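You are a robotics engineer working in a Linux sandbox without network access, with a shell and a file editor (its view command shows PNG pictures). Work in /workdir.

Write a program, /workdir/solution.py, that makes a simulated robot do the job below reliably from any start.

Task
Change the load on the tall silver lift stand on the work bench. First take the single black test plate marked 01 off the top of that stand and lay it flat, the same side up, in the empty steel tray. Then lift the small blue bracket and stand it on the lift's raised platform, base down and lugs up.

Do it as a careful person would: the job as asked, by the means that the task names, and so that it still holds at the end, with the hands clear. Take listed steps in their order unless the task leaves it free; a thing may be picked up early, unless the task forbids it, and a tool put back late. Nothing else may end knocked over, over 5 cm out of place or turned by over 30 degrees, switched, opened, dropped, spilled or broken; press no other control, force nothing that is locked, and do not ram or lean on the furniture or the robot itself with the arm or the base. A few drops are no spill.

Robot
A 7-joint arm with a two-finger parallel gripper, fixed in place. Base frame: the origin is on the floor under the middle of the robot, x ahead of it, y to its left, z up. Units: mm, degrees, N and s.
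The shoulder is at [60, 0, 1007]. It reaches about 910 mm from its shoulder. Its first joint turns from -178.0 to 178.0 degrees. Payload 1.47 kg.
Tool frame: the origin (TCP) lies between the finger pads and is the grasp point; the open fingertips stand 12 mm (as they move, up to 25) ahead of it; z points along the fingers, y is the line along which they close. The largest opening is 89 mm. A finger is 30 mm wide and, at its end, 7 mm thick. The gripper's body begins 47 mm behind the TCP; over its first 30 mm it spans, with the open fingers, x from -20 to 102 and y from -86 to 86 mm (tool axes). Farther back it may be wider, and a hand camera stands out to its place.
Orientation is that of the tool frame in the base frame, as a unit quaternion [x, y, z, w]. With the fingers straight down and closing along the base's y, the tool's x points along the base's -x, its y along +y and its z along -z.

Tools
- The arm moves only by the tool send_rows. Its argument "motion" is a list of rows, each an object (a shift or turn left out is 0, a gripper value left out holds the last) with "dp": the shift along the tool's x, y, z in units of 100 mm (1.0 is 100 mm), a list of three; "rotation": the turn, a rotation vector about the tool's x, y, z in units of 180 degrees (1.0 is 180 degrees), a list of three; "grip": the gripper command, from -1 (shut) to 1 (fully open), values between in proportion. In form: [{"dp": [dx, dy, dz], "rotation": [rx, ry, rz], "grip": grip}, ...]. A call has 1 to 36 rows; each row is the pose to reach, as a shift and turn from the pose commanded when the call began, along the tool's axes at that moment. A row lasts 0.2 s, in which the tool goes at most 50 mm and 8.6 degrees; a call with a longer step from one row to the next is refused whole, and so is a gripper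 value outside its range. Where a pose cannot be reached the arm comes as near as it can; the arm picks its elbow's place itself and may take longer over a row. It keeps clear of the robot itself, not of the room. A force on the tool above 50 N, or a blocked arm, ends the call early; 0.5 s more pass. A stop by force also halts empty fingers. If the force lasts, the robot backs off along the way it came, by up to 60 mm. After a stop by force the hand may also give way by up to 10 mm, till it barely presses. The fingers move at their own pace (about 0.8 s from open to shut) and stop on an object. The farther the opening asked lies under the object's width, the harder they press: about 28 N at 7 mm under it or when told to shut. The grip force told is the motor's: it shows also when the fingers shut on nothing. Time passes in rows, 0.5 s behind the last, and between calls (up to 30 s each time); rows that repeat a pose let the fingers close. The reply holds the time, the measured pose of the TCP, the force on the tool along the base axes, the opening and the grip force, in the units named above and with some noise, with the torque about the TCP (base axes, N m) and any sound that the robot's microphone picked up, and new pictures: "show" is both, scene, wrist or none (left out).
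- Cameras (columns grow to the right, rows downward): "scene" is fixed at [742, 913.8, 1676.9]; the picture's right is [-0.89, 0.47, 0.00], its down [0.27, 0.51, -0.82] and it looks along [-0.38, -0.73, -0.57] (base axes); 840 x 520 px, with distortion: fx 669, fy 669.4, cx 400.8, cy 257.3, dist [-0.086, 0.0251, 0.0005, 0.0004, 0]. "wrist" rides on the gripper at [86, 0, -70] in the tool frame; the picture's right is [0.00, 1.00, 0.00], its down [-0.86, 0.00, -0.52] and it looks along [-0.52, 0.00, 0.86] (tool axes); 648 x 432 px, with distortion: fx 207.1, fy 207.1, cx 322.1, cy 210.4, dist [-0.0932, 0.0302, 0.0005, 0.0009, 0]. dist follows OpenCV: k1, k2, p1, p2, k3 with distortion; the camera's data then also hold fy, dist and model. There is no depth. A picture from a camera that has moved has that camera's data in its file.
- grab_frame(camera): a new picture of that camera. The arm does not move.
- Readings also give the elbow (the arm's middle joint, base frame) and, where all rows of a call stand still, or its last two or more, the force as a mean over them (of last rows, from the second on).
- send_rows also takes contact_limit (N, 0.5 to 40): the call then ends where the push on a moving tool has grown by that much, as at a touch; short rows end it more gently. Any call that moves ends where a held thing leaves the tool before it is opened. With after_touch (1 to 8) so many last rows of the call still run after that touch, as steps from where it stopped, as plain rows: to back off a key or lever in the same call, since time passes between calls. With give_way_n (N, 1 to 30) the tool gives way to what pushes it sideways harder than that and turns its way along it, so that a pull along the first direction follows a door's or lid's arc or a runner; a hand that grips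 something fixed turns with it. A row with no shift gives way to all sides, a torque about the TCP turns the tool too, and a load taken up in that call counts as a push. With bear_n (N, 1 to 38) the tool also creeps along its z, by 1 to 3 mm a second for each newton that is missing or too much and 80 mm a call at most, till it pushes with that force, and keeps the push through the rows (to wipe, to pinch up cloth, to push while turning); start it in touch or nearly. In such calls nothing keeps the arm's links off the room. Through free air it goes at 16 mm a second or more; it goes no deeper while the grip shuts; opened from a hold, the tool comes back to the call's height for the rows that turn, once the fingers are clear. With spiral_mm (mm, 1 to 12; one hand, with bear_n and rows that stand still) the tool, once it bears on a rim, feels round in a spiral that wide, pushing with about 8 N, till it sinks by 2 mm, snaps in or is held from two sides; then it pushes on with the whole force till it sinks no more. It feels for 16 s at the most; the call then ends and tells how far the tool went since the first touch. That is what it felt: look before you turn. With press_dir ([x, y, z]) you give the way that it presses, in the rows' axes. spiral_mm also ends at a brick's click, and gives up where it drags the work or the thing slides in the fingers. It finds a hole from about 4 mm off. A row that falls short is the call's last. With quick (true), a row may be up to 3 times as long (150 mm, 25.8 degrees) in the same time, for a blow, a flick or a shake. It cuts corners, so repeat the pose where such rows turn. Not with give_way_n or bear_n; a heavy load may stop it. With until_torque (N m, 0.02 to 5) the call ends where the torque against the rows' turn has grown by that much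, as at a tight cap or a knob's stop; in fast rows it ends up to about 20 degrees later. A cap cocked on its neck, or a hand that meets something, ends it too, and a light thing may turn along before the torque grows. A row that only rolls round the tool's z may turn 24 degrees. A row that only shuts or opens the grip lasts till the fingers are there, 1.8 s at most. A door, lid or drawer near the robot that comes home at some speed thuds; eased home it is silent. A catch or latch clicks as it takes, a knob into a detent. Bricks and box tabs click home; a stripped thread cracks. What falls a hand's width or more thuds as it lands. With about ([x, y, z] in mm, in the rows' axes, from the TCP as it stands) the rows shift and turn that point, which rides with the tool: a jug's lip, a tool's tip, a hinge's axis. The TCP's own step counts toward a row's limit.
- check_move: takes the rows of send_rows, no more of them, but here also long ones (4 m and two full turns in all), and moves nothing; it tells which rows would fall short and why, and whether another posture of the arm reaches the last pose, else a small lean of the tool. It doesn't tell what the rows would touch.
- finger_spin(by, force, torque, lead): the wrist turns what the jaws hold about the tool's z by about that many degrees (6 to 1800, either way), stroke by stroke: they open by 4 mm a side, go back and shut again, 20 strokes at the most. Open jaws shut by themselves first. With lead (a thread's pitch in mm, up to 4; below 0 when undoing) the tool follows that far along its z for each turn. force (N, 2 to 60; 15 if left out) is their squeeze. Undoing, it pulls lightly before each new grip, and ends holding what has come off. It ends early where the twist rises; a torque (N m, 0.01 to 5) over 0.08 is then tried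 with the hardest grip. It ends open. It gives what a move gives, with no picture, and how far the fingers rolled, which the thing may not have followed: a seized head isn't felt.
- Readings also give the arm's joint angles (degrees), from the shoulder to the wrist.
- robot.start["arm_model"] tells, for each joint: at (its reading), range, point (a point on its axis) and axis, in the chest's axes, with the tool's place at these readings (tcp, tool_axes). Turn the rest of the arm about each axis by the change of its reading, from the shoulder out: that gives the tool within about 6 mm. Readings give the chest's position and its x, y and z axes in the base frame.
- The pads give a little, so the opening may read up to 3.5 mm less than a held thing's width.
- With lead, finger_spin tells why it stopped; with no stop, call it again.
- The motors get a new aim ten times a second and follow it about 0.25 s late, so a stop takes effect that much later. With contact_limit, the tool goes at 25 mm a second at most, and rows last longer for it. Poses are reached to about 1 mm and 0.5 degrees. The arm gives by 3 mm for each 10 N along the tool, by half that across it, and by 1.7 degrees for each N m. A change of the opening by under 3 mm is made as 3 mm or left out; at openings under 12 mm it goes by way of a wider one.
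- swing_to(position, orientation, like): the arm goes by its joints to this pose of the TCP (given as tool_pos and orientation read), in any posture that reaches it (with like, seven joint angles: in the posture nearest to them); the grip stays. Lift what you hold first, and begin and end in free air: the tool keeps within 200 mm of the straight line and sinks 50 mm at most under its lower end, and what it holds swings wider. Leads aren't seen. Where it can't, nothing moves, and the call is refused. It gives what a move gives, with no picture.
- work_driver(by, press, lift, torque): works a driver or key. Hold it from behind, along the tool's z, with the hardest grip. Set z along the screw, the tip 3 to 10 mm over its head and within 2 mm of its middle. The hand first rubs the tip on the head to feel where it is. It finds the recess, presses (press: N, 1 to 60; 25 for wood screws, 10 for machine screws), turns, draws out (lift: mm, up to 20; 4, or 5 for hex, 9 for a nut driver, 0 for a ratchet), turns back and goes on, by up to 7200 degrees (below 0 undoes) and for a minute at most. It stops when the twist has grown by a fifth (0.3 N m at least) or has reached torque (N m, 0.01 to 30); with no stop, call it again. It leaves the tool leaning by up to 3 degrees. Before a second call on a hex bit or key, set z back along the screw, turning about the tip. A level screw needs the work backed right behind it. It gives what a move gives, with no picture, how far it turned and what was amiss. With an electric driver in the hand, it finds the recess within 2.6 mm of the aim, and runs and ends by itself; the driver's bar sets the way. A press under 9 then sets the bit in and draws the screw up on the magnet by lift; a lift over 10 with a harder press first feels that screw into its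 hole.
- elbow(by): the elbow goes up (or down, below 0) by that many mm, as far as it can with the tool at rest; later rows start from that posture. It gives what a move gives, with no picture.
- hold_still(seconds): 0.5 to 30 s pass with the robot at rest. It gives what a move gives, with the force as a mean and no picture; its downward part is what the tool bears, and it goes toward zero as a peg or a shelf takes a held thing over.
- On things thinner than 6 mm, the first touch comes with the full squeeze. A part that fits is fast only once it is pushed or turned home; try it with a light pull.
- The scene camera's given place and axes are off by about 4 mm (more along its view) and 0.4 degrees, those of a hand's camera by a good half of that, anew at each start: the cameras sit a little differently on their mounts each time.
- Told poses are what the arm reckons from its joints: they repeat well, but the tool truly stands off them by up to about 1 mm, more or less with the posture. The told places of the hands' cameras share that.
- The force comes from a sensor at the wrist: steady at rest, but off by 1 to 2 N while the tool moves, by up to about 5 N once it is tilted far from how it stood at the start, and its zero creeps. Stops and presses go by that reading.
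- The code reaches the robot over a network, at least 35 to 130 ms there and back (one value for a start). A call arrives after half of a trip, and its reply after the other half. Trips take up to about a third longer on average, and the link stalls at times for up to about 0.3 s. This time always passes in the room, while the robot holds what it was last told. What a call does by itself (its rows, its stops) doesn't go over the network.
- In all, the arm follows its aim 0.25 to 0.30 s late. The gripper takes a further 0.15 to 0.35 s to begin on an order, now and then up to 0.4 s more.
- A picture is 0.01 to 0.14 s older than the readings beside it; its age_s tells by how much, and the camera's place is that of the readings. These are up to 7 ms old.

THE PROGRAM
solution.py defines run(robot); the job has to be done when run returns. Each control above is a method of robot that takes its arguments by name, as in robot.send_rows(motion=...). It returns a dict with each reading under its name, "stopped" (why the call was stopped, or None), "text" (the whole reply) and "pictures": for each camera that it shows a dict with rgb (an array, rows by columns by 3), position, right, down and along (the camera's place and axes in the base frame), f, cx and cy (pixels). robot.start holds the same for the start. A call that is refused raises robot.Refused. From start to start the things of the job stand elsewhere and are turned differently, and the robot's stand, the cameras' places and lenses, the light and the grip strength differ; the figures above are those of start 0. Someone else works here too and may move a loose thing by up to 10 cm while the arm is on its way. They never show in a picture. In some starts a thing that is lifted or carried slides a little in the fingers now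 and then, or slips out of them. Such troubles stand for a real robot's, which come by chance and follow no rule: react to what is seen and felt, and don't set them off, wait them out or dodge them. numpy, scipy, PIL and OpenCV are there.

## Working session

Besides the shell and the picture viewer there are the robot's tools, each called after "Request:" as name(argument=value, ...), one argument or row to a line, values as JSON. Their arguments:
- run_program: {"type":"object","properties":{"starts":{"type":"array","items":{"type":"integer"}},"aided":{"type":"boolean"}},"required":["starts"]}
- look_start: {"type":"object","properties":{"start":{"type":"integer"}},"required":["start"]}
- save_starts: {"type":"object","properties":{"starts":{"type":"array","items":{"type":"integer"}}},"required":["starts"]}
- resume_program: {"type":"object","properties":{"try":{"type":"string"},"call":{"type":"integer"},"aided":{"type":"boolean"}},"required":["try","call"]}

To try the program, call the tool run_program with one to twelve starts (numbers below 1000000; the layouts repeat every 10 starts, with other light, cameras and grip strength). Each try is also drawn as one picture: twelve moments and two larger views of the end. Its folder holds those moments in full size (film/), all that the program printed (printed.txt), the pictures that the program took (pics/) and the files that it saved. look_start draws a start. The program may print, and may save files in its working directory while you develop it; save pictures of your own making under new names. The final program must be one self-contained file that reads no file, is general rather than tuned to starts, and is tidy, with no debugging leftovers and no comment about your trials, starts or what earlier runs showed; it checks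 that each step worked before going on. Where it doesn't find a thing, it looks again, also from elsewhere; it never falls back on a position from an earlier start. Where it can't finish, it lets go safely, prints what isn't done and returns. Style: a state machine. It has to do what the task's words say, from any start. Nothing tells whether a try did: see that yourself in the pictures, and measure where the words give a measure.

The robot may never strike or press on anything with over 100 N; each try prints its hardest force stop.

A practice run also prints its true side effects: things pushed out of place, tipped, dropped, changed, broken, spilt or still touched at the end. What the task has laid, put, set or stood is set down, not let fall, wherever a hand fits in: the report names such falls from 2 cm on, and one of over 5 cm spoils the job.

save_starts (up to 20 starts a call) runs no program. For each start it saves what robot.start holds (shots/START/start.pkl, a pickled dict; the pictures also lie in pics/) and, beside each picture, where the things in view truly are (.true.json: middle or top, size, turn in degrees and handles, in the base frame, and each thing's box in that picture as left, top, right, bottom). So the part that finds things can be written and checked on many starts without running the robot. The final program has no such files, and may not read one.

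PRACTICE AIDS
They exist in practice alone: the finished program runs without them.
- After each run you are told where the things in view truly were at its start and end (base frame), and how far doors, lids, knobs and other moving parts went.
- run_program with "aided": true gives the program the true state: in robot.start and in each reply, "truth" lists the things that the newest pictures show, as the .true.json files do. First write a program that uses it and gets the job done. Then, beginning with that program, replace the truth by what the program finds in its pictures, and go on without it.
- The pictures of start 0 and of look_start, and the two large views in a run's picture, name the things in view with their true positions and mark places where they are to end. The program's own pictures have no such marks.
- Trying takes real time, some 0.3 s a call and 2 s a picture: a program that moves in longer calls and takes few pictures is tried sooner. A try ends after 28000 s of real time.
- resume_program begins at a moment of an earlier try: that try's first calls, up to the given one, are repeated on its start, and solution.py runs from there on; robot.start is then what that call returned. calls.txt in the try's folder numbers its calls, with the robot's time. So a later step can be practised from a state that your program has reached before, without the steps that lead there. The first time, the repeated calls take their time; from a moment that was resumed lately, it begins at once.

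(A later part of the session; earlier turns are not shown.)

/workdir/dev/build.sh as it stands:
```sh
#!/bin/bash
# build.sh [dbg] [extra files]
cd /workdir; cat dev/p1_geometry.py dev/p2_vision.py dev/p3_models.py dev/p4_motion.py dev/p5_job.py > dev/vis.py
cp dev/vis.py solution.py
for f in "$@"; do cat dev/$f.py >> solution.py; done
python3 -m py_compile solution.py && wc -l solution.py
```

```bash
cd /workdir && cat dev/p4_motion.py
```

```text
# ---------------------------------------------------------------- moving and looking

class Setback(Exception):
    """A step did not work out; the state machine tries it another way."""


class Dropped(Setback):
    pass


class Rig:
    """The robot, with what it holds: planned moves, the gripper and the cameras."""
    TRAVEL_GAP = 12.0

    def __init__(self, robot):
        self.robot, self.reading = robot, robot.start
        self.arm = Arm(robot.start)
        self.room = Room(self.arm.shoulder)
        self.held = self.grip = None
        self.way_out = []
        self.offsets = []
        camera = View(robot.start['pictures']['wrist'])
        self.camera = shift(*camera.origin)
        self.camera[:3, :3] = camera.axes.T
        self.camera = np.linalg.inv(self.pose) @ self.camera

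    @property
    def pose(self):
        pose = shift(*self.reading['tool_pos'])
        pose[:3, :3] = Rotation.from_quat(self.reading['orientation']).as_matrix()
        return pose

    @property
    def joints(self):
        return np.array(self.reading['joint angles'], float)

    @property
    def opening(self):
        return float(np.clip(self.reading['opening'], 0, FULL_OPENING))

    @property
    def held_pose(self):
        return self.pose @ np.linalg.inv(self.grip.tool)

    def call(self, control, **arguments):
        """Runs a control and tells why it stopped early, if it did."""
        try:
            self.reading = getattr(self.robot, control)(**arguments)
        except self.robot.Refused as refusal:
            raise Setback(f'{control} was refused: {refusal}') from None
        stopped = self.reading['stopped']
        if self.held and (self.opening < self.grip.width - 6 or 'left the tool' in (stopped or '')):
            raise Dropped(f'{self.held.name} left the fingers')
        return stopped

    def rows(self, poses):
        steps = (difference(self.pose, pose) for pose in poses)
        return [{'dp': (move / 100).tolist(), 'rotation': (spin / 180).tolist()} for move, spin in steps]

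    def glide(self, target, step=40.0):
        """Goes straight to a pose, starting and ending gently, by at most step mm a row."""
        length, angle = distance(self.pose, target)
        count = int(np.pi / 2 * max(length / step, angle / 8)) + 1
        if count > 36:
            self.glide(between(self.pose, target, [0.5])[0], step)
            return self.glide(target, step)
        shares = (1 - np.cos(np.pi * np.arange(1, count + 1) / count)) / 2
        stopped = self.call('send_rows', motion=self.rows(between(self.pose, target, shares)))
        length, angle = distance(self.pose, target)
        if length > 6 or angle > 3:
            raise Setback(f'a move fell short: {stopped}')

    def trim(self, target):
        """Takes out what is left between the tool and a pose that it has just gone to."""
        for _ in range(2):
            length, angle = distance(self.pose, target)
            if length > 0.5 or angle > 0.4:
                self.glide(target, 3.0)

    def feel(self, target, step, force=3.0):
        """Goes slowly toward a pose; True if something was touched on the way."""
        count = int(np.clip(np.ceil(distance(self.pose, target)[0] / step), 1, 36))
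        poses = between(self.pose, target, np.arange(1, count + 1) / count)
        return bool(self.call('send_rows', motion=self.rows(poses), contact_limit=force))

    def set_opening(self, opening):
        if abs(opening - self.opening) > 1:
            self.call('send_rows', motion=[{'grip': 2 * opening / FULL_OPENING - 1}] * 2)

    def in_reach(self, poses):
        return 'every row is in reach' in self.robot.check_move(motion=self.rows(poses))['text']

    def look(self):
        """A new view from the hand camera, with the hand and what it holds masked out."""
        picture = self.robot.grab_frame(camera='wrist')['pictures']['wrist']
        if not self.held and self.opening > 84 and len(self.offsets) < 5:
            offset = mount_offset(picture, self.pose, self.opening)
            if offset is not None:
                self.offsets.append(offset)
        view = View(picture, np.median(self.offsets or [(0, 0, 0)], axis=0))
        view.hide(finger_shape(self.opening) + hand_shape(self.opening)[:3], self.pose, 3 if self.offsets else 9)
        if self.held:
            view.hide(self.held.shape, self.held_pose, 5)
        self.room.note(view)
        return view

    def look_from_outside(self):
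        view = View(self.robot.grab_frame(camera='scene')['pictures']['scene'])
        view.hide(finger_shape(self.opening) + hand_shape(self.opening), self.pose, 5)
        return view

    def hand_gaps(self, tools, opening):
        points, radii = hand_spheres(round(opening, 1))
        return self.room.clearance(apply(tools, points), radii)

    def postures(self, chains):
        """For each chain of poses, the best posture in which the arm can go along it, as cost and first joints."""
        seeds = self.arm.seeds(chains[:, 0])
        poses = np.repeat(chains, seeds.shape[1], 0)
        first, usable = self.arm.solve(poses[:, 0], seeds.reshape(-1, 7), 24)
        costs = abs(first - self.joints).max(1) / 200
        joints = first.copy()
        for index in range(chains.shape[1]):
            if not usable.any():
                break
            solved, reached = self.arm.solve(poses[usable, index], joints[usable], 7)
            centres, radii = self.arm.spheres(solved)
            off_column = np.linalg.norm((centres - self.arm.shoulder)[:, :4, :2], axis=-1) > 135
            reached &= (off_column | (centres[:, :4, 2] > self.arm.shoulder[2] + 160)).all(1)
            reached &= (self.room.clearance(centres, radii) > 10) & (abs(solved - joints[usable]).max(1) < 70)
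            costs[usable] += self.arm.strain(solved).sum(1) / 2
            joints[usable] = solved
            usable[usable] = reached
        costs = np.where(usable, costs, np.inf).reshape(seeds.shape[:2])
        return costs.min(1), first.reshape(seeds.shape)[np.arange(len(chains)), costs.argmin(1)]

    def is_clear(self, postures):
        """Whether the arm, the hand and what it holds keep clear of the room along a path."""
        tools = self.arm.forward(postures)[0]
        gaps = np.minimum(self.hand_gaps(tools, np.round(self.opening)), self.room.clearance(*self.arm.spheres(postures)))
        if self.held:
            points = np.vstack(self.held.shape + [filled(self.held.shape[0], 12)])
            gaps = np.minimum(gaps, self.room.clearance(apply(tools @ np.linalg.inv(self.grip.tool), points), 0))
        return gaps.min() > min(self.TRAVEL_GAP, gaps[0] - 1, gaps[-1] - 1)

    def straight_path(self, poses, joints):
        """The postures on straight ways through poses, or None where they are out of reach or not clear."""
        steps = []
        for start, end in zip(poses, poses[1:]):
            length, angle = distance(start, end)
            steps.extend(between(start, end, np.linspace(0, 1, int(max(length / 20, angle / 7)) + 2)))
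        path = self.arm.follow(steps, joints)
        return path if path is not None and self.is_clear(path) else None

    def leave(self):
        """Backs out of the place where the hand last worked."""
        while self.way_out:
            self.glide(self.way_out.pop(0), 25.0)

    def travel(self, target, gate, joints, then=()):
        """Goes to a target, if need be by way of its gate in the given posture, so that the poses then can follow."""
        self.leave()
        here = self.pose
        risen = shift(z=max(0.0, BENCH_Z + 200 - here[2, 3])) @ here
        middle = between(risen, gate, [0.5])[0]
        middle[:3, 3] = [*self.arm.shoulder[:2] + polar(380, heading(middle[:3, 3] - self.arm.shoulder)), BENCH_Z + 420]
        for route in ([target], [gate, target], [risen, gate, target], [risen, middle, gate, target]):
            path = self.straight_path([here] + route, self.joints)
            natural = path is not None and (self.held or abs(path[-1] - joints).max() < 70)
            if natural and self.in_reach(route + list(then)):
                for pose in route:
                    if max(distance(self.pose, pose)) > 1:
                        self.glide(pose)
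                return
        if risen[2, 3] > here[2, 3] + 1:
            if self.straight_path([here, risen], self.joints) is None:
                raise Setback('there is no clear way up')
            self.glide(risen)
        self.swing(gate, joints, middle)
        if not self.in_reach([target] + list(then)):
            raise Setback('the arm cannot get there')
        if max(distance(self.pose, target)) > 2:
            self.glide(target)

    def swing(self, pose, joints, by_way_of):
        """Changes posture by the joints; directly if that is clear, else with a stop high over the bench."""
        high = shift(*by_way_of[:3, 3]) @ leaning(heading(by_way_of[:3, 3] - self.arm.shoulder), 25)
        cost, resting_joints = self.postures(high[None, None])
        for stops in ([(pose, joints)], [(high, resting_joints[0]), (pose, joints)]):
            corners = [self.joints] + [stop[1] for stop in stops]
            if not all(self.is_clear(np.linspace(start, end, 40)) for start, end in zip(corners, corners[1:])):
                continue
            try:
                for stop, like in stops:
                    self.call('swing_to', position=stop[:3, 3].tolist(), like=like.tolist(),
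                              orientation=Rotation.from_matrix(stop[:3, :3]).as_quat().tolist())
            except Dropped:
                raise
            except Setback:
                continue
            if distance(self.pose, pose)[0] < 8:
                return
        raise Setback('there is no clear way there')

    def visit(self, poses, costs):
        """Goes to the cheapest of some poses in free air that it can get to, and tells which."""
        poses = np.array(poses)
        strain, joints = self.postures(poses[:, None])
        costs = np.where(self.hand_gaps(poses, FULL_OPENING) > 25, strain + costs, np.inf)
        for index in [index for index in np.argsort(costs)[:3] if np.isfinite(costs[index])]:
            gate = shift(z=max(0.0, BENCH_Z + 200 - poses[index][2, 3])) @ poses[index]
            try:
                self.travel(poses[index], gate, joints[index])
                return index
            except Dropped:
                raise
            except Setback:
                continue
        raise Setback('no place to look from can be reached')


# ---------------------------------------------------------------- planning grips

@dataclass
class Work:
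    """A pose of the tool at a load, for picking it up or putting it down."""
    tool: np.ndarray
    grip: Grip
    cost: float
    joints: np.ndarray = None      # the posture at its gate


def workable(rig, works, limit):
    """The cheapest of the works for which the hand has room and the arm a posture, with their whole cost."""
    works = sorted((work for work in works if work.tool[2, 2] < 0.3 and abs(work.tool[2, 1]) < 0.6),
                   key=lambda work: work.cost)
    found = []
    for first in range(0, len(works), 60):
        batch = [work for work in works[first:first + 60]
                 if rig.hand_gaps(work.tool, work.grip.opening) > 0.2
                 and rig.room.clearance(apply(work.tool, np.vstack(finger_shape(work.grip.width))), 0) > 0.2]
        if batch:
            costs, joints = rig.postures(np.array([(*rig.room.approach(work.tool), work.tool) for work in batch]))
            found += [Work(work.tool, work.grip, work.cost + cost, posture)
                      for work, cost, posture in zip(batch, costs, joints) if np.isfinite(cost)]
        if len(found) >= limit:
            break
    return sorted(found, key=lambda work: work.cost)[:limit]


def touchdown(load, goal, grip):
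    """The tool's pose at which the load, or the fingertips that reach past it, come down at a goal."""
    tool = goal @ grip.tool
    return shift(z=max(0.0, lowest(load.shape, goal) - lowest(finger_shape(grip.width), tool)) + 0.5) @ tool


def destinations(rig, load):
    """Lists of (pose, cost) where the load may be put: where it belongs, then places for a new grip."""
    yield load.goals(rig.room)
    spots = rig.room.free_spots(load.pose[:3, 3] * (1, 1, 0) + (0, 0, BENCH_Z))
    for lies in load.halfway_lies():
        yield [(shift(*spot[:2]) @ resting(load.shape, turn('z', heading(spot - rig.arm.shoulder) + yaw) @ lie, BENCH_Z),
                0.3 * rank + abs(lie[0, 2]))
               for rank, spot in enumerate(spots) for lie in lies for yaw in range(0, 360, 45)]


def plan_pick(rig, load):
    """The best grip on the load with which it can also be put where it belongs, or else a step nearer to that."""
    for thin_things in (True, False):
        rig.room.update(load.shape, load.pose, thin_things)
        picks = workable(rig, [Work(load.pose @ grip.tool, grip, grip.cost + 2 * grip.failures)
                               for grip in load.grips], 80)
        for goals in destinations(rig, load):
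            places = workable(rig, [Work(touchdown(load, goal, pick.grip), pick.grip, pick.cost + cost)
                                    for pick in picks for goal, cost in goals
                                    if abs((goal @ pick.grip.tool)[2, 1]) < 0.1], 25)
            if places:
                return next(pick for pick in picks if pick.grip is places[0].grip)
    raise Setback(f'there is no way to grip {load.name}')


def plan_place(rig, load, avoid):
    """Where to put the held load, as (work, whether that is where it belongs); not in the poses to avoid."""
    rig.room.update(load.shape, load.pose)
    for stage, goals in enumerate(destinations(rig, load)):
        works = [Work(touchdown(load, goal, rig.grip), rig.grip, cost)
                 for goal, cost in goals if abs((goal @ rig.grip.tool)[2, 1]) < 0.1]
        for work in works:
            work.cost += 2 * sum(max(distance(work.tool, pose)) < 15 for pose in avoid)
        places = workable(rig, works, 25)
        if places:
            return places[0], stage == 0
    raise Setback(f'there is no way to put {load.name} down')
```

```bash
cd /workdir && cat dev/p5_job.py; cat dev/dbg.py; cat dev/util.py
```

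```text
# ---------------------------------------------------------------- the job

class State(Enum):
    SURVEY = auto()        # find the lift, with the plate on it, and the tray
    SEARCH = auto()        # look over the bench for the load
    INSPECT = auto()       # look at it closely
    PICK = auto()
    PLACE = auto()
    CHECK = auto()         # see that it lies where it was put
    REVIEW = auto()        # see that both loads are still in place
    GIVE_UP = auto()
    DONE = auto()


class Job:
    TRIES = {State.SURVEY: 5, State.SEARCH: 8, State.INSPECT: 45, State.PICK: 25, State.PLACE: 25, State.REVIEW: 3}
    LOOKOUTS = [(-14, 14), (-35, 0), (35, 0), (-60, -25), (60, 25)]

    def __init__(self, robot):
        self.rig = Rig(robot)
        self.room = self.rig.room
        self.plate, self.bracket = Plate(), Bracket()
        self.to_do = [self.plate, self.bracket]
        self.handled = set()       # loads that the fingers have closed on
        self.set_down = set()      # loads last let go of where they belong
        self.leads = {self.plate: [], self.bracket: []}
        self.failed_places = []
        self.tries = dict.fromkeys(State, 0)
        self.trouble = None

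        view = View(robot.start['pictures']['wrist'])
        grid = level_grid(self.room.shoulder, 700, 10, BENCH_Z)
        offsets = (grid - self.room.shoulder)[view.sample(view.bench, view.project(grid)) > 0.5]
        self.facing = heading(offsets[np.linalg.norm(offsets, axis=1) < 700].sum(0))

    @property
    def load(self):
        return self.to_do[0]

    def run(self):
        state = State.SURVEY
        while state is not State.DONE:
            self.tries[state] += 1
            if self.tries[state] > self.TRIES.get(state, np.inf):
                state = State.GIVE_UP
            try:
                state = getattr(self, state.name.lower())()
            except Setback as setback:
                self.trouble = setback
                print(f'{state.name}: {setback}')
                state = self.after_setback(state, setback)

    def after_setback(self, state, setback):
        if isinstance(setback, Dropped):
            place = self.rig.held_pose[:3, 3]
            self.leads[self.load] = [np.array([*place[:2], BENCH_Z])]
            self.rig.held = None
            return State.INSPECT
        if self.rig.held:
            return State.PLACE
        if state in (State.PICK, State.CHECK):
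            self.leads[self.load] = [self.load.pose[:3, 3]]
            return State.INSPECT
        return state

    # ------------------------------------------------------------ looking

    def overview(self, attempt):
        """Two views of the whole bench from high up; other ones at each attempt."""
        views = []
        azimuths = self.facing + np.array(self.LOOKOUTS[attempt % len(self.LOOKOUTS)])
        for azimuth in sorted(azimuths, key=lambda a: abs(a - heading(self.rig.pose[:3, 3] - self.room.shoulder))):
            place = shift(*self.room.shoulder[:2] + polar(360, azimuth), BENCH_Z + 470)
            self.rig.visit([place @ leaning((azimuth + self.facing) / 2, tilt) for tilt in (40, 30, 50)], [0, 2, 2])
            if not self.rig.held:
                self.rig.set_opening(FULL_OPENING)
            views.append(self.rig.look())
        return views

    def close_views(self, spot):
        """Two views of a spot from near by, from different directions."""
        rig, views = self.rig, []
        outward = heading(spot - self.room.shoulder)
        poses, costs = [], []
        for azimuth, tilt, away in itertools.product(range(-90, 91, 30), (0, 15, 35, 50, 65, 80), (210, 300)):
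            camera = leaning(outward + azimuth, tilt) @ rig.camera
            camera[:3, 3] = spot - away * camera[:3, 2]
            poses.append(camera @ np.linalg.inv(rig.camera))
            costs.append(abs(azimuth) / 120 + abs(tilt - 31) / 40 + (away - 210) / 60)
        directions = (np.array(poses) @ rig.camera)[:, :3, 2]
        for _ in range(2):
            chosen = rig.visit(poses, costs)
            rig.set_opening(FULL_OPENING)
            views.append(rig.look())
            costs = costs + 10 * (directions @ directions[chosen] > np.cos(np.radians(25)))
        return views

    def find_tray(self, views, middle, reach):
        fit = find_rectangle(TRAY_SHAPE, TRAY_SIZE, [BENCH_Z + TRAY_RIM], views, 'yellow', SLIDING, middle, reach)
        if fit is not None:
            self.room.tray = fit.pose
        return fit is not None

    def refit_tray(self, views):
        """Follows the tray in new views; False if it is not to be seen in them."""
        fit = fit_outline(TRAY_SHAPE, self.room.tray, views, 'yellow', SLIDING, 10)
        if not fit.good(0.8, 0.3):
            return self.find_tray(views, self.room.tray[:3, 3], 200)
        self.room.tray = fit.pose
        return True

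    def refit_load(self):
        """Measures the load again in a new view, and tells how far it was off."""
        load, on_lift = self.load, self.load is self.plate and self.plate not in self.handled
        view = self.rig.look()
        fit = fit_outline(load.shape, load.pose, [view], load.cue, LEVEL if on_lift else SLIDING, 12)
        if not fit.good(0.65):
            raise Setback(f'{load.name} is not where it was')
        error, load.pose = distance(load.pose, fit.pose)[0], fit.pose
        if on_lift:
            self.room.set_lift(load.pose @ shift(z=-PLATE_THICK / 2))
        return error

    def refit_destination(self):
        """Measures the tray or the platform again while the load is held near it."""
        if self.load is self.bracket:
            fit = fit_outline(PLATFORM_SHAPE, self.room.lift, [self.rig.look()], 'colour', SLIDING)
            if not fit.good(0.65, 0.3):
                raise Setback("the lift's platform is not to be seen in its raised place")
            self.room.set_lift(fit.pose)
        elif not self.refit_tray([self.rig.look()]):
            self.rig.glide(shift(z=130) @ self.rig.pose)
            if not (self.refit_tray([self.rig.look()]) or self.refit_tray([self.rig.look_from_outside()])
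                    or self.find_tray(self.overview(self.tries[State.PLACE]), self.room.tray[:3, 3], 450)):
                raise Setback('the tray is not to be seen')

    # ------------------------------------------------------------ states

    def survey(self):
        views = self.overview(self.tries[State.SURVEY] - 1)
        fit = find_rectangle(PLATE_SHAPE, (PLATE_SIZE,) * 2, BENCH_Z + np.arange(220, 400, 30), views, 'colour', LEVEL,
                             self.room.shoulder[:2] + polar(600, self.facing), 380)
        if fit is not None and fit.pose[2, 3] > BENCH_Z + 180:
            self.plate.pose = fit.pose
            self.room.set_lift(fit.pose @ shift(z=-PLATE_THICK / 2))
            self.facing = heading(fit.pose[:3, 3] - self.room.shoulder)
        self.find_tray(views, self.room.shoulder[:2] + polar(400, self.facing), 500)
        if self.plate.pose is None or self.room.tray is None:
            raise Setback('the test plate or the tray is not to be seen')
        self.leads[self.bracket] = self.bracket.leads(views, self.room)[:1]
        return State.PICK

    def search(self):
        self.room.forget()
        views = self.overview(self.tries[State.SEARCH] - 1)
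        self.refit_tray(views)
        leads = []
        for spot in self.load.leads(views, self.room):
            if len(leads) < 3 and all(np.linalg.norm(spot - other) > 70 for other in leads):
                leads.append(spot)
        if self.load in self.handled:
            leads.insert(1, self.room.lift[:3, 3])
        self.leads[self.load] = leads
        return State.INSPECT

    def inspect(self):
        load = self.load
        if load is self.plate and load not in self.handled:
            return State.SURVEY
        if not self.leads[load]:
            return State.SEARCH
        spot = self.leads[load].pop(0)
        views = self.close_views(spot)
        if self.room.tray_margin(spot[None])[0] > -80:
            self.refit_tray(views)
        pose = load.recognise(views, spot, self.room)
        if pose is None:
            raise Setback(f'{load.name} is not there')
        load.pose = pose
        return self.next_load() if load in self.set_down and load.is_placed(self.room) else State.PICK

    def pick(self):
        rig, load = self.rig, self.load
        work = plan_pick(rig, load)
        grip = work.grip
        grip.failures += 1
        gate, hover = self.room.approach(work.tool)
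        at_lift = self.room.at_lift(work.tool)
        rig.travel(gate if at_lift else hover, gate, work.joints, then=[hover, work.tool])
        rig.set_opening(grip.opening)
        if at_lift:
            self.refit_load()
        for _ in range(3):
            gate, hover = self.room.approach(load.pose @ grip.tool)
            rig.way_out = [gate] if at_lift else []
            if max(distance(rig.pose, hover)) > 2:
                rig.glide(hover, 25.0)
            if self.refit_load() < 4:
                break

        tool = load.pose @ grip.tool
        gate, hover = self.room.approach(tool)
        rig.trim(hover)
        rig.way_out = [hover, gate] if at_lift else [hover]
        rig.feel(between(hover, tool, [0.45 if at_lift else 0.7])[0], 4.0) or rig.feel(tool, 2.0)
        if distance(rig.pose, tool)[0] > 2.5:
            raise Setback(f'the fingers met something on their way to {load.name}')
        rig.trim(tool)

        self.handled.add(load)
        self.set_down.discard(load)
        rig.set_opening(0)
        if abs(rig.opening - grip.width + 0.5) > 3.5:
            rig.set_opening(grip.opening)
            raise Setback(f'the fingers did not close on {load.name}')
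        rig.held, rig.grip = load, grip
        rig.glide(rig.way_out.pop(0), 8.0)
        rig.leave()
        grip.failures -= 1
        return State.PLACE

    def place(self):
        rig, load = self.rig, self.load
        for _ in range(4):
            work, final = plan_place(rig, load, self.failed_places)
            self.failed_places.append(work.tool)
            gate, hover = self.room.approach(work.tool)
            at_lift = self.room.at_lift(work.tool)
            rig.travel(gate if at_lift else hover, gate, work.joints, then=[hover, work.tool])
            before = self.room.lift if at_lift else self.room.tray
            if final:
                self.refit_destination()
            after = self.room.lift if at_lift else self.room.tray
            self.failed_places.pop()
            if distance(before, after)[0] < 10 and distance(before, after)[1] < 6 and distance(rig.pose, hover)[0] < 8 + 130 * at_lift:
                break
        else:
            raise Setback(f'the place for {load.name} keeps moving')

        tool = after @ np.linalg.inv(before) @ work.tool
        gate, hover = self.room.approach(tool)
        self.failed_places.append(tool)
        rig.way_out = [gate] if at_lift else []
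        if max(distance(rig.pose, hover)) > 1.5:
            rig.glide(hover, 20.0)
        rig.way_out = [hover, gate] if at_lift else [hover]
        if not (rig.feel(shift(z=20) @ tool, 4.0) or rig.feel(shift(z=-8) @ tool, 1.2)):
            raise Setback(f'nothing bears {load.name} there')
        height = rig.pose[2, 3] - tool[2, 3]
        if height > (24 if at_lift else 12):
            raise Setback(f'{load.name} met something on its way down')
        self.failed_places.pop()

        load.pose = shift(z=-height) @ rig.held_pose
        load.pose = shift(z=self.room.level_at(load.pose[:3, 3]) - lowest(load.shape, load.pose)) @ load.pose
        rig.held = None
        rig.set_opening(rig.grip.opening)
        rig.glide(rig.way_out.pop(0), 10.0)
        if final:
            self.set_down.add(load)
        return State.CHECK

    def check(self):
        rig, load = self.rig, self.load
        views = [rig.look()]
        if rig.way_out:
            rig.leave()
            views.append(rig.look())
        fit = fit_outline(load.shape, load.pose, views, load.cue, SLIDING, 12)
        if not fit.good():
            raise Setback(f'{load.name} does not lie as it was put')
        load.pose = fit.pose
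        if load not in self.set_down:
            return State.PICK
        if load is self.plate and not (shows_mark(views[0], load.pose) and self.refit_tray(views)):
            raise Setback('the plate is not seen face up in the tray')
        return self.next_load() if load.is_placed(self.room) else State.PICK

    def next_load(self):
        self.to_do.pop(0)
        return State.INSPECT if self.to_do else State.REVIEW

    def review(self):
        views = self.overview(0)
        self.refit_tray(views)
        for load in (self.plate, self.bracket):
            fit = fit_outline(load.shape, load.pose, views, load.cue, SLIDING, 3)
            if not (fit.good(0.6) and distance(fit.pose, load.pose)[0] < 10 and load.is_placed(self.room)):
                self.to_do.append(load)
                self.leads[load] = [load.pose[:3, 3]]
        return State.INSPECT if self.to_do else State.DONE

    def give_up(self):
        """Puts down what is held, on the bare bench if it can, and backs away."""
        rig = self.rig
        try:
            rig.leave()
            if rig.held:
                self.put_aside()
            rig.glide(shift(z=max(0.0, BENCH_Z + 200 - rig.pose[2, 3])) @ rig.pose)
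        except Setback as setback:
            print(f'GIVE_UP: {setback}')
        for load in self.to_do:
            print(f'Not done: {load.task}. Last trouble: {self.trouble}')
        return State.DONE

    def put_aside(self):
        rig = self.rig
        for spot in self.room.free_spots(rig.pose[:3, 3]):
            over = shift(*spot + (0, 0, 110) - rig.pose[:3, 3]) @ rig.pose
            if rig.straight_path([rig.pose, over], rig.joints) is not None and rig.in_reach([over]):
                rig.glide(over)
                break
        while rig.pose[2, 3] > BENCH_Z and not rig.feel(shift(z=-70) @ rig.pose, 2.0):
            pass
        rig.held = None
        rig.set_opening(rig.grip.opening)


def run(robot):
    Job(robot).run()


# ================================================================ DEV ONLY
import time as _time, traceback as _tb
np.set_printoptions(precision=1, suppress=True, linewidth=170)
TRUTH = {}
class _Spy:
    def __init__(s, robot):
        s.r = robot; s.start = robot.start; s.Refused = robot.Refused; s.note(robot.start)
    def note(s, rep):
        for t in rep.get('truth') or []: TRUTH[t['name']] = t
        return rep
    def __getattr__(s, name):
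        def f(**k):
            rep = s.note(getattr(s.r, name)(**k))
            if name == 'check_move':
                if 'every row' not in rep['text']: print('    check:', rep['text'][:150])
            elif name == 'grab_frame': pass
            else: print(f"    {name[:5]} n={len(k.get('motion', []))} t={rep['time_s']} p={rep['tool_pos']} F={rep['wrist_force']} w={rep['opening']} J={np.round(rep['joint angles']).astype(int).tolist()} {(rep['stopped'] or '')[:50]}")
            return rep
        return f
def _desc(T): return f"{T[:3,3]} yaw {heading(T[:3,0]):.1f} slope {slope(T):.1f}"
def _tr(n):
    t = TRUTH.get(n); return '' if not t else f" TRUE {t.get('centre', t.get('top'))} {t.get('yaw')} tilt {t.get('tilt')} {t.get('foot_top_z')}"
def _wrap(name):
    old = getattr(Job, name)
    def new(self, *a):
        t0 = _time.process_time(); print(f'>> {name}')
        try: return old(self, *a)
        finally:
            l = self.to_do[0] if self.to_do else self.bracket
            if name in ('check', 'inspect') and l is self.bracket and l.pose is None: l = self.plate
            if l.pose is not None: print(f'<< {name} cpu {_time.process_time()-t0:.1f} {l.name} {_desc(l.pose)}' + _tr('black test plate' if l is self.plate else 'small blue bracket'))
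            if name in ('survey', 'refit_destination') and self.room.tray is not None and self.room.lift is not None: print('   tray', _desc(self.room.tray), _tr('parts tray'), 'lift', _desc(self.room.lift), 'offs', np.array(self.rig.offsets).round(2).tolist())
    setattr(Job, name, new)
for _n in 'survey search inspect pick place check review give_up refit_load refit_destination'.split(): _wrap(_n)
_pp = plan_pick
def plan_pick(rig, load):
    w = _pp(rig, load); z = w.tool[:3, 2]
    print(f'   PLAN pick az {heading(w.tool[:3,0]+z):.0f} tilt {np.degrees(np.arctan2(w.tool[2,0], -z[2])):.0f} width {w.grip.width} at {w.grip.tool[:3,3]} cost {w.cost:.2f} J {w.joints.round()}'); return w
_pl = plan_place
def plan_place(rig, load, avoid):
    w, f = _pl(rig, load, avoid); z = w.tool[:3, 2]
    print(f'   PLAN place final {f} {w.tool[:3,3]} az {heading(w.tool[:3,0]+z):.0f} tilt {np.degrees(np.arctan2(w.tool[2,0], -z[2])):.0f} cost {w.cost:.2f} J {w.joints.round()}'); return w, f
def run(robot):
    job = Job(_Spy(robot))
    try: job.run()
    finally: print('\n' * 60, 'END', {k.name: v for k, v in job.tries.items() if v}, 'todo', [l.name for l in job.to_do], ' ' * 3000)
import sys,glob,pickle,time,json
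import numpy as np, cv2
from scipy.spatial.transform import Rotation
np.set_printoptions(precision=2,suppress=True,linewidth=170)
def tool(d):
    T=np.eye(4); T[:3,3]=d['tool_pos']; T[:3,:3]=Rotation.from_quat(d['orientation']).as_matrix(); return T
def overlay(rgb,v,items,k=3,box=None):
    im=cv2.resize((255*(rgb/255.)**.65).astype(np.uint8),None,fx=k,fy=k,interpolation=cv2.INTER_CUBIC)
    for shape,pose,col in items:
        for p in v.outline(shape,pose)[1]: cv2.circle(im,tuple(((p+.5)*k*4-2).round().astype(int)),4,col,-1,cv2.LINE_AA,2)
    return im if box is None else im[box[1]*k:box[3]*k,box[0]*k:box[2]*k]
def save(f,im): cv2.imwrite(f,np.ascontiguousarray(im[...,::-1]))
def pic(png):
    p=json.load(open(png[:-3]+'json')); p['rgb']=cv2.imread(png)[...,::-1].copy(); return p
```

```bash
cd /workdir && dev/build.sh dbg
```

```text
1415 solution.py
```

Request:
run_program(
  starts=[3],
  aided=true,
)

```text
start 3: the program ran to its end; ended at 136 s after 108 calls; force stops 0; side effects: none; picture: runs/007_start3/film.png
truly, at the start (base frame, mm): black test plate middle [491.0, 478.0, 1216.0], turned -43.0 degrees; parts tray top [254.0, 459.0, 903.0], turned 58.0 degrees; small blue bracket middle [394.0, 180.0, 919.0], turned 42.0 degrees; lift platen top top [491.0, 478.0, 1213.0], turned -45.0 degrees
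truly, at the end (base frame, mm): black test plate middle [254.0, 459.0, 906.0], turned -33.0 degrees; parts tray top [254.0, 460.0, 903.0], turned 58.0 degrees; small blue bracket middle [491.0, 480.0, 1230.0], turned 45.0 degrees; lift platen top top [491.0, 478.0, 1211.0], turned -45.0 degrees; lift platen middle [491.0, 478.0, 1178.0], slid to 97.1 (shut 0.0, open 100.0); air start button middle [540.0, 402.0, 938.0], slid to -0.0 (shut 0.0, open 3.0); air vent button middle [568.0, 374.0, 938.0], slid to -0.0 (shut 0.0, open 3.0); spanner middle [451.0, 287.0, 904.0], turned -48.0 degrees; steel parts tray middle [254.0, 460.0, 911.0], turned 58.0 degrees; spacer block middle [340.0, 629.0, 912.0], turned -57.0 degrees
truly, parts that move: lift platen slides from 0 (shut) to 100 (open) mm: 100 at the start, 97.1 to 100 on the way, 97.1 at the end; air start button slides from 0 (shut) to 3 (open) mm: -0 at the start, -0 to -0 on the way, -0 at the end; air vent button slides from 0 (shut) to 3 (open) mm: -0 at the start, -0 to -0 on the way, -0 at the end; lift lever turns from -25 (shut) to 25 (open) degrees: 25 at the start, 25 to 25 on the way, 25 at the end; pusher slides from 0 (shut) to 112 (open) mm: 0 at the start, 0 to 0 on the way, 0 at the end
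```

```bash
cd /workdir && grep -v '^\s*$' runs/007_start3/printed.txt | cut -c1-220
```

```text
>> survey
    swing n=0 t=3.8 p=[438.8, 30.1, 1319.6] F=[-0.2, -0.1, -0.2] w=88.9 J=[20, -24, -9, 89, -6, 90, 5] 
    swing n=0 t=4.9 p=[419.3, 26.8, 1369.4] F=[-0.1, -0.4, -0.1] w=88.9 J=[24, -35, -11, 95, -8, 79, 1] 
    send_ n=7 t=7.2 p=[363.0, 191.8, 1370.4] F=[-0.8, -0.7, 0.1] w=88.9 J=[29, -34, 4, 96, -3, 79, 7] 
<< survey cpu 4.4 the test plate [ 496.   490.9 1207.6] yaw 46.6 slope 0.0 TRUE [491.0, 478.0, 1216.0] -43.0 tilt 0 [1213.0, 1218.0]
   tray [254.7 462.9 900. ] yaw 56.5 slope 0.0  TRUE [254.0, 459.0, 903.0] 58.0 tilt None None lift [ 496.   490.9 1205.1] yaw 46.6 slope 0.0 offs [[-1.6, -0.88, -0.49]]
>> pick
   PLAN pick az 47 tilt 35 width 80.0 at [-2.   0.   6.7] cost 1.30 J [ 49. -12.  -0.  96.  -2.  61.   3.]
    send_ n=10 t=15.4 p=[409.0, 398.7, 1255.7] F=[-0.3, -0.1, -0.1] w=88.9 J=[36, -12, 12, 96, 2, 61, 1] 
    send_ n=2 t=16.9 p=[409.1, 398.4, 1255.6] F=[-0.4, -0.3, -0.3] w=86.0 J=[36, -12, 12, 96, 2, 61, 0] 
>> refit_load
<< refit_load cpu 0.1 the test plate [ 488.3  478.3 1222.9] yaw 45.4 slope 0.0 TRUE [491.0, 478.0, 1216.0] -43.0 tilt 0 [1213.0, 1218.0]
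    send_ n=7 t=19.1 p=[487.5, 477.1, 1262.4] F=[0.0, 0.1, -0.3] w=86.0 J=[38, 13, 14, 67, -7, 66, 6] 
>> refit_load
<< refit_load cpu 0.1 the test plate [ 490.3  478.1 1215.5] yaw 46.9 slope 0.0 TRUE [491.0, 478.0, 1216.0] -43.0 tilt 0 [1213.0, 1218.0]
    send_ n=1 t=20.3 p=[488.2, 475.4, 1254.6] F=[-0.4, -0.5, 0.2] w=86.0 J=[36, 11, 14, 70, -5, 63, 4] 
>> refit_load
<< refit_load cpu 0.1 the test plate [ 490.4  478.1 1215.6] yaw 46.8 slope 0.0 TRUE [491.0, 478.0, 1216.0] -43.0 tilt 0 [1213.0, 1218.0]
    send_ n=1 t=21.2 p=[489.1, 477.2, 1254.5] F=[0.1, -0.2, -0.1] w=86.0 J=[37, 13, 14, 68, -5, 65, 4] 
    send_ n=1 t=22.1 p=[489.1, 476.2, 1254.3] F=[0.0, -0.2, -0.2] w=86.0 J=[37, 12, 14, 69, -6, 64, 4] 
    send_ n=4 t=23.5 p=[489.3, 477.2, 1239.8] F=[0.0, -0.1, -0.1] w=86.0 J=[36, 11, 14, 74, -4, 60, 3] 
    send_ n=9 t=25.9 p=[489.3, 477.2, 1222.0] F=[-0.3, -0.1, 0.0] w=86.0 J=[36, 10, 14, 78, -5, 58, 4] 
    send_ n=1 t=26.8 p=[488.8, 475.9, 1222.4] F=[-0.1, 0.0, -0.1] w=86.0 J=[36, 10, 14, 78, -4, 58, 3] 
    send_ n=1 t=27.6 p=[489.3, 477.2, 1222.5] F=[0.0, 0.0, 0.0] w=86.0 J=[36, 10, 14, 78, -5, 58, 4] 
    send_ n=2 t=29.6 p=[489.3, 476.9, 1223.0] F=[-0.1, 0.0, -0.1] w=80.1 J=[36, 10, 14, 78, -5, 58, 4] 
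    send_ n=7 t=31.6 p=[489.7, 476.9, 1254.0] F=[0.0, 0.1, -0.5] w=80.1 J=[36, 12, 15, 69, -5, 64, 3] 
    send_ n=8 t=33.8 p=[403.0, 385.5, 1263.4] F=[-0.3, 0.0, -0.5] w=80.1 J=[34, -14, 12, 97, 3, 62, -1] 
<< pick cpu 1.5 the test plate [ 490.4  478.1 1215.6] yaw 46.8 slope 0.0 TRUE [404.0, 387.0, 1257.0] -43.0 tilt 0 [1254.0, 1260.0]
>> place
   PLAN place final True [253.6 461.3 924.7] az 57 tilt 35 cost 0.24 J [ 68. -20.   1. 129. -12.  37.  20.]
    send_ n=13 t=37.3 p=[254.2, 462.0, 989.4] F=[0.0, -0.1, -0.8] w=80.1 J=[40, -15, 29, 142, -1, 17, 15] 
>> refit_destination
<< refit_destination cpu 0.1 the test plate [ 490.4  478.1 1215.6] yaw 46.8 slope 0.0 TRUE [255.0, 464.0, 983.0] -33.0 tilt 0 [980.0, 985.0]
   tray [253.7 459.2 900. ] yaw 57.8 slope 0.0  TRUE [254.0, 459.0, 903.0] 58.0 tilt None None lift [ 490.4  478.1 1213.1] yaw 46.8 slope 0.0 offs [[-1.6, -0.88, -0.49], [-1.7, -0.86, -0.89], [-1.59, -0.85, -0.89], [-1.7
    send_ n=1 t=38.2 p=[252.6, 457.9, 990.0] F=[0.0, 0.1, 0.0] w=80.1 J=[42, -16, 26, 143, 1, 16, 10] 
    send_ n=12 t=41.2 p=[252.7, 457.8, 944.4] F=[-0.1, -0.1, -0.6] w=80.1 J=[36, -11, 32, 146, -6, 9, 17] 
    send_ n=24 t=45.6 p=[252.9, 457.6, 926.0] F=[0.1, 0.4, 0.2] w=80.1 J=[30, -8, 37, 147, -14, 5, 24] stopped in row 19: the force on the tool changed b
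    send_ n=2 t=47.0 p=[252.9, 457.6, 926.1] F=[0.0, 0.0, 0.0] w=86.0 J=[30, -8, 37, 147, -14, 5, 24] 
    send_ n=10 t=49.7 p=[252.5, 457.4, 990.0] F=[-0.2, -0.4, -0.5] w=86.0 J=[42, -16, 26, 143, 1, 17, 10] 
<< place cpu 0.2 the test plate [254.  459.2 905.7] yaw 57.6 slope 0.3 TRUE [254.0, 459.0, 906.0] -33.0 tilt 0 [904.0, 909.0]
>> check
<< check cpu 0.1 the test plate [253.5 459.1 905.7] yaw 57.2 slope 0.3 TRUE [254.0, 459.0, 906.0] -33.0 tilt 0 [904.0, 909.0]
>> inspect
    send_ n=13 t=53.2 p=[355.5, 159.1, 1017.8] F=[-0.3, -0.2, -0.1] w=86.0 J=[28, -57, 0, 165, 1, 37, -1] 
    send_ n=2 t=54.8 p=[355.5, 159.2, 1017.9] F=[-0.2, -0.1, 0.0] w=88.9 J=[28, -57, 0, 165, 1, 37, -1] 
    send_ n=7 t=57.1 p=[415.7, 192.0, 1026.5] F=[0.2, -0.2, 0.1] w=88.9 J=[27, -14, 1, 122, 1, 72, 0] 
<< inspect cpu 0.9 the blue bracket [393.7 181.  900. ] yaw 41.4 slope 0.0 TRUE [394.0, 180.0, 919.0] 42.0 tilt 0 [900.0, 938.0]
>> pick
   PLAN pick az 41 tilt 35 width 28 at [-4.5  0.  31.9] cost 2.00 J [  8. -47.  11. 144.  27.  52. -35.]
    send_ n=8 t=60.9 p=[390.0, 177.5, 997.2] F=[-0.1, -0.3, -0.1] w=88.9 J=[33, -44, -8, 162, 8, 28, -22] 
    send_ n=2 t=62.5 p=[389.9, 177.5, 997.1] F=[-0.3, -0.2, -0.2] w=53.9 J=[33, -44, -8, 162, 8, 28, -22] 
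>> refit_load
<< refit_load cpu 0.1 the blue bracket [393.5 180.9 900. ] yaw 41.8 slope 0.0 TRUE [394.0, 180.0, 919.0] 42.0 tilt 0 [900.0, 938.0]
    send_ n=1 t=63.5 p=[389.9, 177.5, 997.1] F=[0.1, -0.5, -0.2] w=53.9 J=[33, -44, -8, 162, 8, 28, -22] 
    send_ n=1 t=64.3 p=[390.5, 178.9, 996.9] F=[0.0, -0.3, -0.1] w=53.9 J=[33, -43, -8, 162, 7, 27, -22] 
    send_ n=12 t=67.3 p=[389.9, 177.5, 951.1] F=[0.1, -0.2, -0.4] w=53.9 J=[36, -39, -11, 167, 9, 18, -25] 
    send_ n=10 t=69.9 p=[390.0, 177.8, 932.8] F=[-0.3, -0.1, -0.2] w=53.9 J=[38, -36, -13, 169, 10, 13, -26] 
    send_ n=1 t=70.8 p=[390.4, 177.6, 931.9] F=[0.0, -0.2, -0.3] w=53.9 J=[37, -36, -12, 169, 10, 12, -25] 
    send_ n=1 t=71.6 p=[390.1, 179.0, 930.9] F=[-0.3, 0.0, -0.1] w=53.9 J=[38, -35, -13, 169, 10, 12, -26] 
    send_ n=2 t=73.2 p=[390.2, 179.0, 931.1] F=[-0.4, -0.2, 0.2] w=27.9 J=[38, -35, -13, 169, 10, 12, -26] 
    send_ n=13 t=76.5 p=[390.4, 177.4, 997.1] F=[-0.3, -0.2, -0.9] w=27.9 J=[33, -44, -9, 162, 8, 28, -22] 
<< pick cpu 0.9 the blue bracket [393.5 180.9 900. ] yaw 41.8 slope 0.0 TRUE [393.0, 180.0, 985.0] 42.0 tilt 0 [966.0, 1004.0]
>> place
   PLAN place final True [ 487.3  474.8 1245.5] az 47 tilt 35 cost 0.45 J [ 49. -12.  -0.  91.  -1.  66.   2.]
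    send_ n=14 t=80.1 p=[401.9, 383.6, 1287.4] F=[0.1, -0.4, -1.3] w=27.9 J=[35, -13, 11, 92, 3, 65, -1] 
>> refit_destination
<< refit_destination cpu 0.1 the blue bracket [393.5 180.9 900. ] yaw 41.8 slope 0.0 TRUE [405.0, 387.0, 1275.0] 47.0 tilt 0 [1256.0, 1294.0]
   tray [253.8 459.9 900. ] yaw 57.6 slope 0.0  TRUE [254.0, 460.0, 903.0] 58.0 tilt None None lift [ 491.8  479.8 1213.1] yaw 44.8 slope 0.0 offs [[-1.6, -0.88, -0.49], [-1.7, -0.86, -0.89], [-1.59, -0.85, -0.89], [-1.7
    send_ n=11 t=83.0 p=[488.7, 476.3, 1276.7] F=[0.0, -0.5, -0.9] w=27.9 J=[38, 15, 15, 61, -8, 70, 7] 
    send_ n=3 t=84.2 p=[488.9, 476.1, 1266.5] F=[-0.3, -0.1, -0.7] w=27.9 J=[37, 14, 15, 65, -7, 67, 7] 
    send_ n=25 t=89.2 p=[488.5, 476.9, 1244.3] F=[-0.2, -0.1, -0.9] w=27.9 J=[37, 11, 14, 72, -7, 62, 7] stopped in row 22: the force on the tool changed b
    send_ n=2 t=90.7 p=[488.5, 476.9, 1244.4] F=[-0.1, -0.2, -0.1] w=53.7 J=[37, 11, 14, 72, -7, 62, 7] 
    send_ n=6 t=92.5 p=[488.3, 476.3, 1278.2] F=[-0.2, -0.1, -0.4] w=53.7 J=[38, 15, 15, 62, -8, 69, 6] 
<< place cpu 0.2 the blue bracket [ 491.8  480.  1213.2] yaw 44.7 slope 0.2 TRUE [491.0, 480.0, 1230.0] 45.0 tilt 0 [1211.0, 1248.0]
>> check
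    send_ n=8 t=94.8 p=[400.0, 388.0, 1287.1] F=[-0.2, -0.3, 0.0] w=53.7 J=[34, -12, 13, 91, 1, 66, 3] 
<< check cpu 0.2 the blue bracket [ 491.8  480.  1213.2] yaw 44.7 slope 0.2 TRUE [491.0, 480.0, 1230.0] 45.0 tilt 0 [1211.0, 1248.0]
CHECK: the blue bracket does not lie as it was put
>> inspect
    send_ n=4 t=96.8 p=[461.7, 446.8, 1316.3] F=[-0.2, -0.4, -0.1] w=53.7 J=[36, 10, 15, 61, -4, 74, 2] 
    send_ n=2 t=98.4 p=[461.8, 446.8, 1316.5] F=[0.1, -0.4, 0.0] w=88.4 J=[36, 10, 15, 61, -4, 74, 2] 
    send_ n=6 t=100.7 p=[431.0, 412.2, 1280.5] F=[0.0, 0.0, -0.6] w=88.4 J=[36, -20, 11, 120, 12, 16, -9] 
<< inspect cpu 1.0 the blue bracket [ 491.3  480.4 1213.1] yaw 44.8 slope 0.0 TRUE [491.0, 480.0, 1230.0] 45.0 tilt 0 [1211.0, 1248.0]
>> review
    send_ n=10 t=104.1 p=[357.0, 203.8, 1369.2] F=[0.1, 0.2, 0.1] w=88.4 J=[31, -34, -1, 96, 7, 78, -10] 
    send_ n=7 t=106.5 p=[226.6, 319.9, 1370.1] F=[-0.2, -0.3, -0.1] w=88.4 J=[36, -36, 14, 95, 11, 80, -3] 
<< review cpu 0.3 the blue bracket [ 491.3  480.4 1213.1] yaw 44.8 slope 0.0 TRUE [491.0, 480.0, 1230.0] 45.0 tilt 0 [1211.0, 1248.0]
>> inspect
    send_ n=11 t=109.7 p=[461.3, 448.1, 1316.0] F=[-0.1, -0.4, -0.5] w=88.4 J=[32, 10, 19, 61, -4, 74, 2] 
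    send_ n=6 t=111.9 p=[431.6, 411.8, 1280.7] F=[0.0, 0.0, -0.2] w=88.4 J=[33, -21, 14, 120, 15, 16, -11] 
<< inspect cpu 1.0 the blue bracket [ 491.2  480.3 1213.1] yaw 44.6 slope 0.0 TRUE [491.0, 480.0, 1230.0] 45.0 tilt 0 [1211.0, 1248.0]
>> review
    send_ n=10 t=115.5 p=[355.8, 203.6, 1369.9] F=[0.3, -0.4, 0.1] w=88.4 J=[30, -34, 0, 96, 8, 79, -10] 
    send_ n=7 t=117.8 p=[227.0, 319.5, 1369.3] F=[-0.2, 0.0, -0.3] w=88.4 J=[35, -36, 14, 96, 12, 79, -4] 
<< review cpu 0.2 the blue bracket [ 491.2  480.3 1213.1] yaw 44.6 slope 0.0 TRUE [491.0, 480.0, 1230.0] 45.0 tilt 0 [1211.0, 1248.0]
>> inspect
    send_ n=11 t=121.0 p=[461.0, 447.8, 1315.1] F=[-0.2, -0.3, -0.1] w=88.4 J=[31, 10, 21, 60, -5, 75, 2] 
    send_ n=6 t=123.2 p=[431.0, 412.2, 1279.9] F=[-0.1, -0.1, -0.3] w=88.4 J=[32, -21, 14, 120, 16, 16, -12] 
<< inspect cpu 1.0 the blue bracket [ 491.2  480.2 1213.1] yaw 44.8 slope 0.0 TRUE [491.0, 480.0, 1230.0] 45.0 tilt 0 [1211.0, 1248.0]
>> review
    send_ n=10 t=126.6 p=[356.1, 203.6, 1369.5] F=[-0.4, -0.4, -0.3] w=88.4 J=[27, -34, 1, 96, 9, 79, -12] 
    send_ n=7 t=128.8 p=[226.0, 319.3, 1370.2] F=[-0.2, -0.1, -0.4] w=88.4 J=[33, -36, 15, 94, 13, 81, -4] 
<< review cpu 0.3 the blue bracket [ 491.2  480.2 1213.1] yaw 44.8 slope 0.0 TRUE [491.0, 480.0, 1230.0] 45.0 tilt 0 [1211.0, 1248.0]
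>> inspect
    send_ n=11 t=132.1 p=[461.2, 448.1, 1316.8] F=[-0.1, -0.1, 0.0] w=88.4 J=[30, 10, 22, 61, -6, 75, 2] 
    send_ n=6 t=134.2 p=[430.9, 413.1, 1280.5] F=[-0.2, -0.2, -0.5] w=88.4 J=[31, -21, 16, 120, 18, 16, -13] 
<< inspect cpu 1.0 the blue bracket [ 491.4  480.4 1213.1] yaw 45.2 slope 0.0 TRUE [491.0, 480.0, 1230.0] 45.0 tilt 0 [1211.0, 1248.0]
>> give_up
    send_ n=1 t=135.7 p=[431.1, 413.5, 1280.5] F=[0.1, -0.3, -0.4] w=88.4 J=[31, -21, 16, 120, 18, 16, -13] 
<< give_up cpu 0.0 the blue bracket [ 491.4  480.4 1213.1] yaw 45.2 slope 0.0 TRUE [491.0, 480.0, 1230.0] 45.0 tilt 0 [1211.0, 1248.0]
 END {'SURVEY': 1, 'INSPECT': 5, 'PICK': 2, 'PLACE': 2, 'CHECK': 2, 'REVIEW': 4} todo []                                                                                                                                    
```

View /workdir/runs/007_start3/film.png

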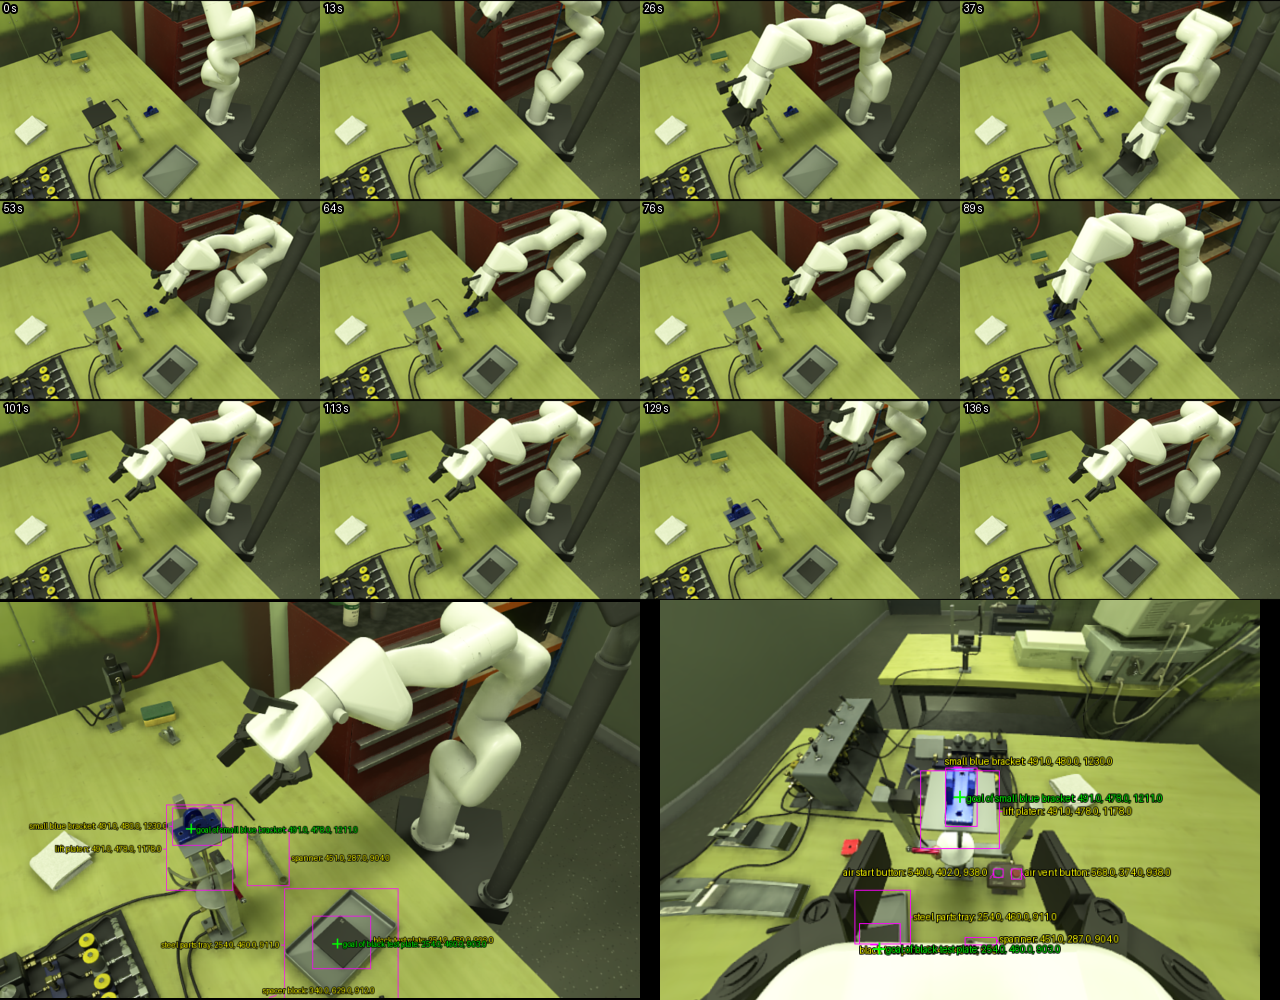

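```bash
cd /workdir && ls runs/007_start3 runs/007_start3/pics | head -80; cat runs/007_start3/calls.txt | sed -n 55,80p; cat runs/007_start3/pics/$(ls runs/007_start3/pics | grep json | sed -n 12p)
```

```text
runs/007_start3:
calls.txt
film
film.png
pics
printed.txt
solution.py

runs/007_start3/pics:
000_scene.json
000_scene.png
000_wrist.json
000_wrist.png
005_wrist.json
005_wrist.png
009_wrist.json
009_wrist.png
014_wrist.json
014_wrist.png
017_wrist.json
017_wrist.png
019_wrist.json
019_wrist.png
034_wrist.json
034_wrist.png
041_wrist.json
041_wrist.png
046_wrist.json
046_wrist.png
049_wrist.json
049_wrist.png
054_wrist.json
054_wrist.png
068_wrist.json
068_wrist.png
076_wrist.json
076_wrist.png
079_wrist.json
079_wrist.png
083_wrist.json
083_wrist.png
087_wrist.json
087_wrist.png
090_wrist.json
090_wrist.png
094_wrist.json
094_wrist.png
097_wrist.json
097_wrist.png
100_wrist.json
100_wrist.png
104_wrist.json
104_wrist.png
107_wrist.json
107_wrist.png
111_wrist.json
111_wrist.png
114_wrist.json
114_wrist.png
117_wrist.json
117_wrist.png
121_wrist.json
121_wrist.png
124_wrist.json
124_wrist.png
127_wrist.json
127_wrist.png
55 80.1 s grab_frame
56 83.0 s send_rows
57 84.2 s send_rows
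58 89.2 s send_rows
59 90.7 s send_rows
60 92.5 s send_rows
61 92.5 s grab_frame
62 94.8 s send_rows
63 94.9 s grab_frame
64 95.2 s check_move
65 96.8 s send_rows
66 98.4 s send_rows
67 98.5 s grab_frame
68 98.7 s check_move
69 100.7 s send_rows
70 100.8 s grab_frame
71 101.5 s check_move
72 104.1 s send_rows
73 104.1 s grab_frame
74 104.3 s check_move
75 106.5 s send_rows
76 106.5 s grab_frame
77 106.9 s check_move
78 109.7 s send_rows
79 109.8 s grab_frame
80 110.1 s check_move
{"position": [412.8, 197.1, 1103.1], "right": [0.662, -0.7495, -0.0037], "down": [-0.7481, -0.6604, -0.0652], "along": [0.0465, 0.046, -0.9979], "f": 207.1, "cx": 322.1, "cy": 210.4, "fy": 207.1, "dist": [-0.0932, 0.0302, 0.0005, 0.0009, 0], "model": "radial", "age_s": 0.043}
```

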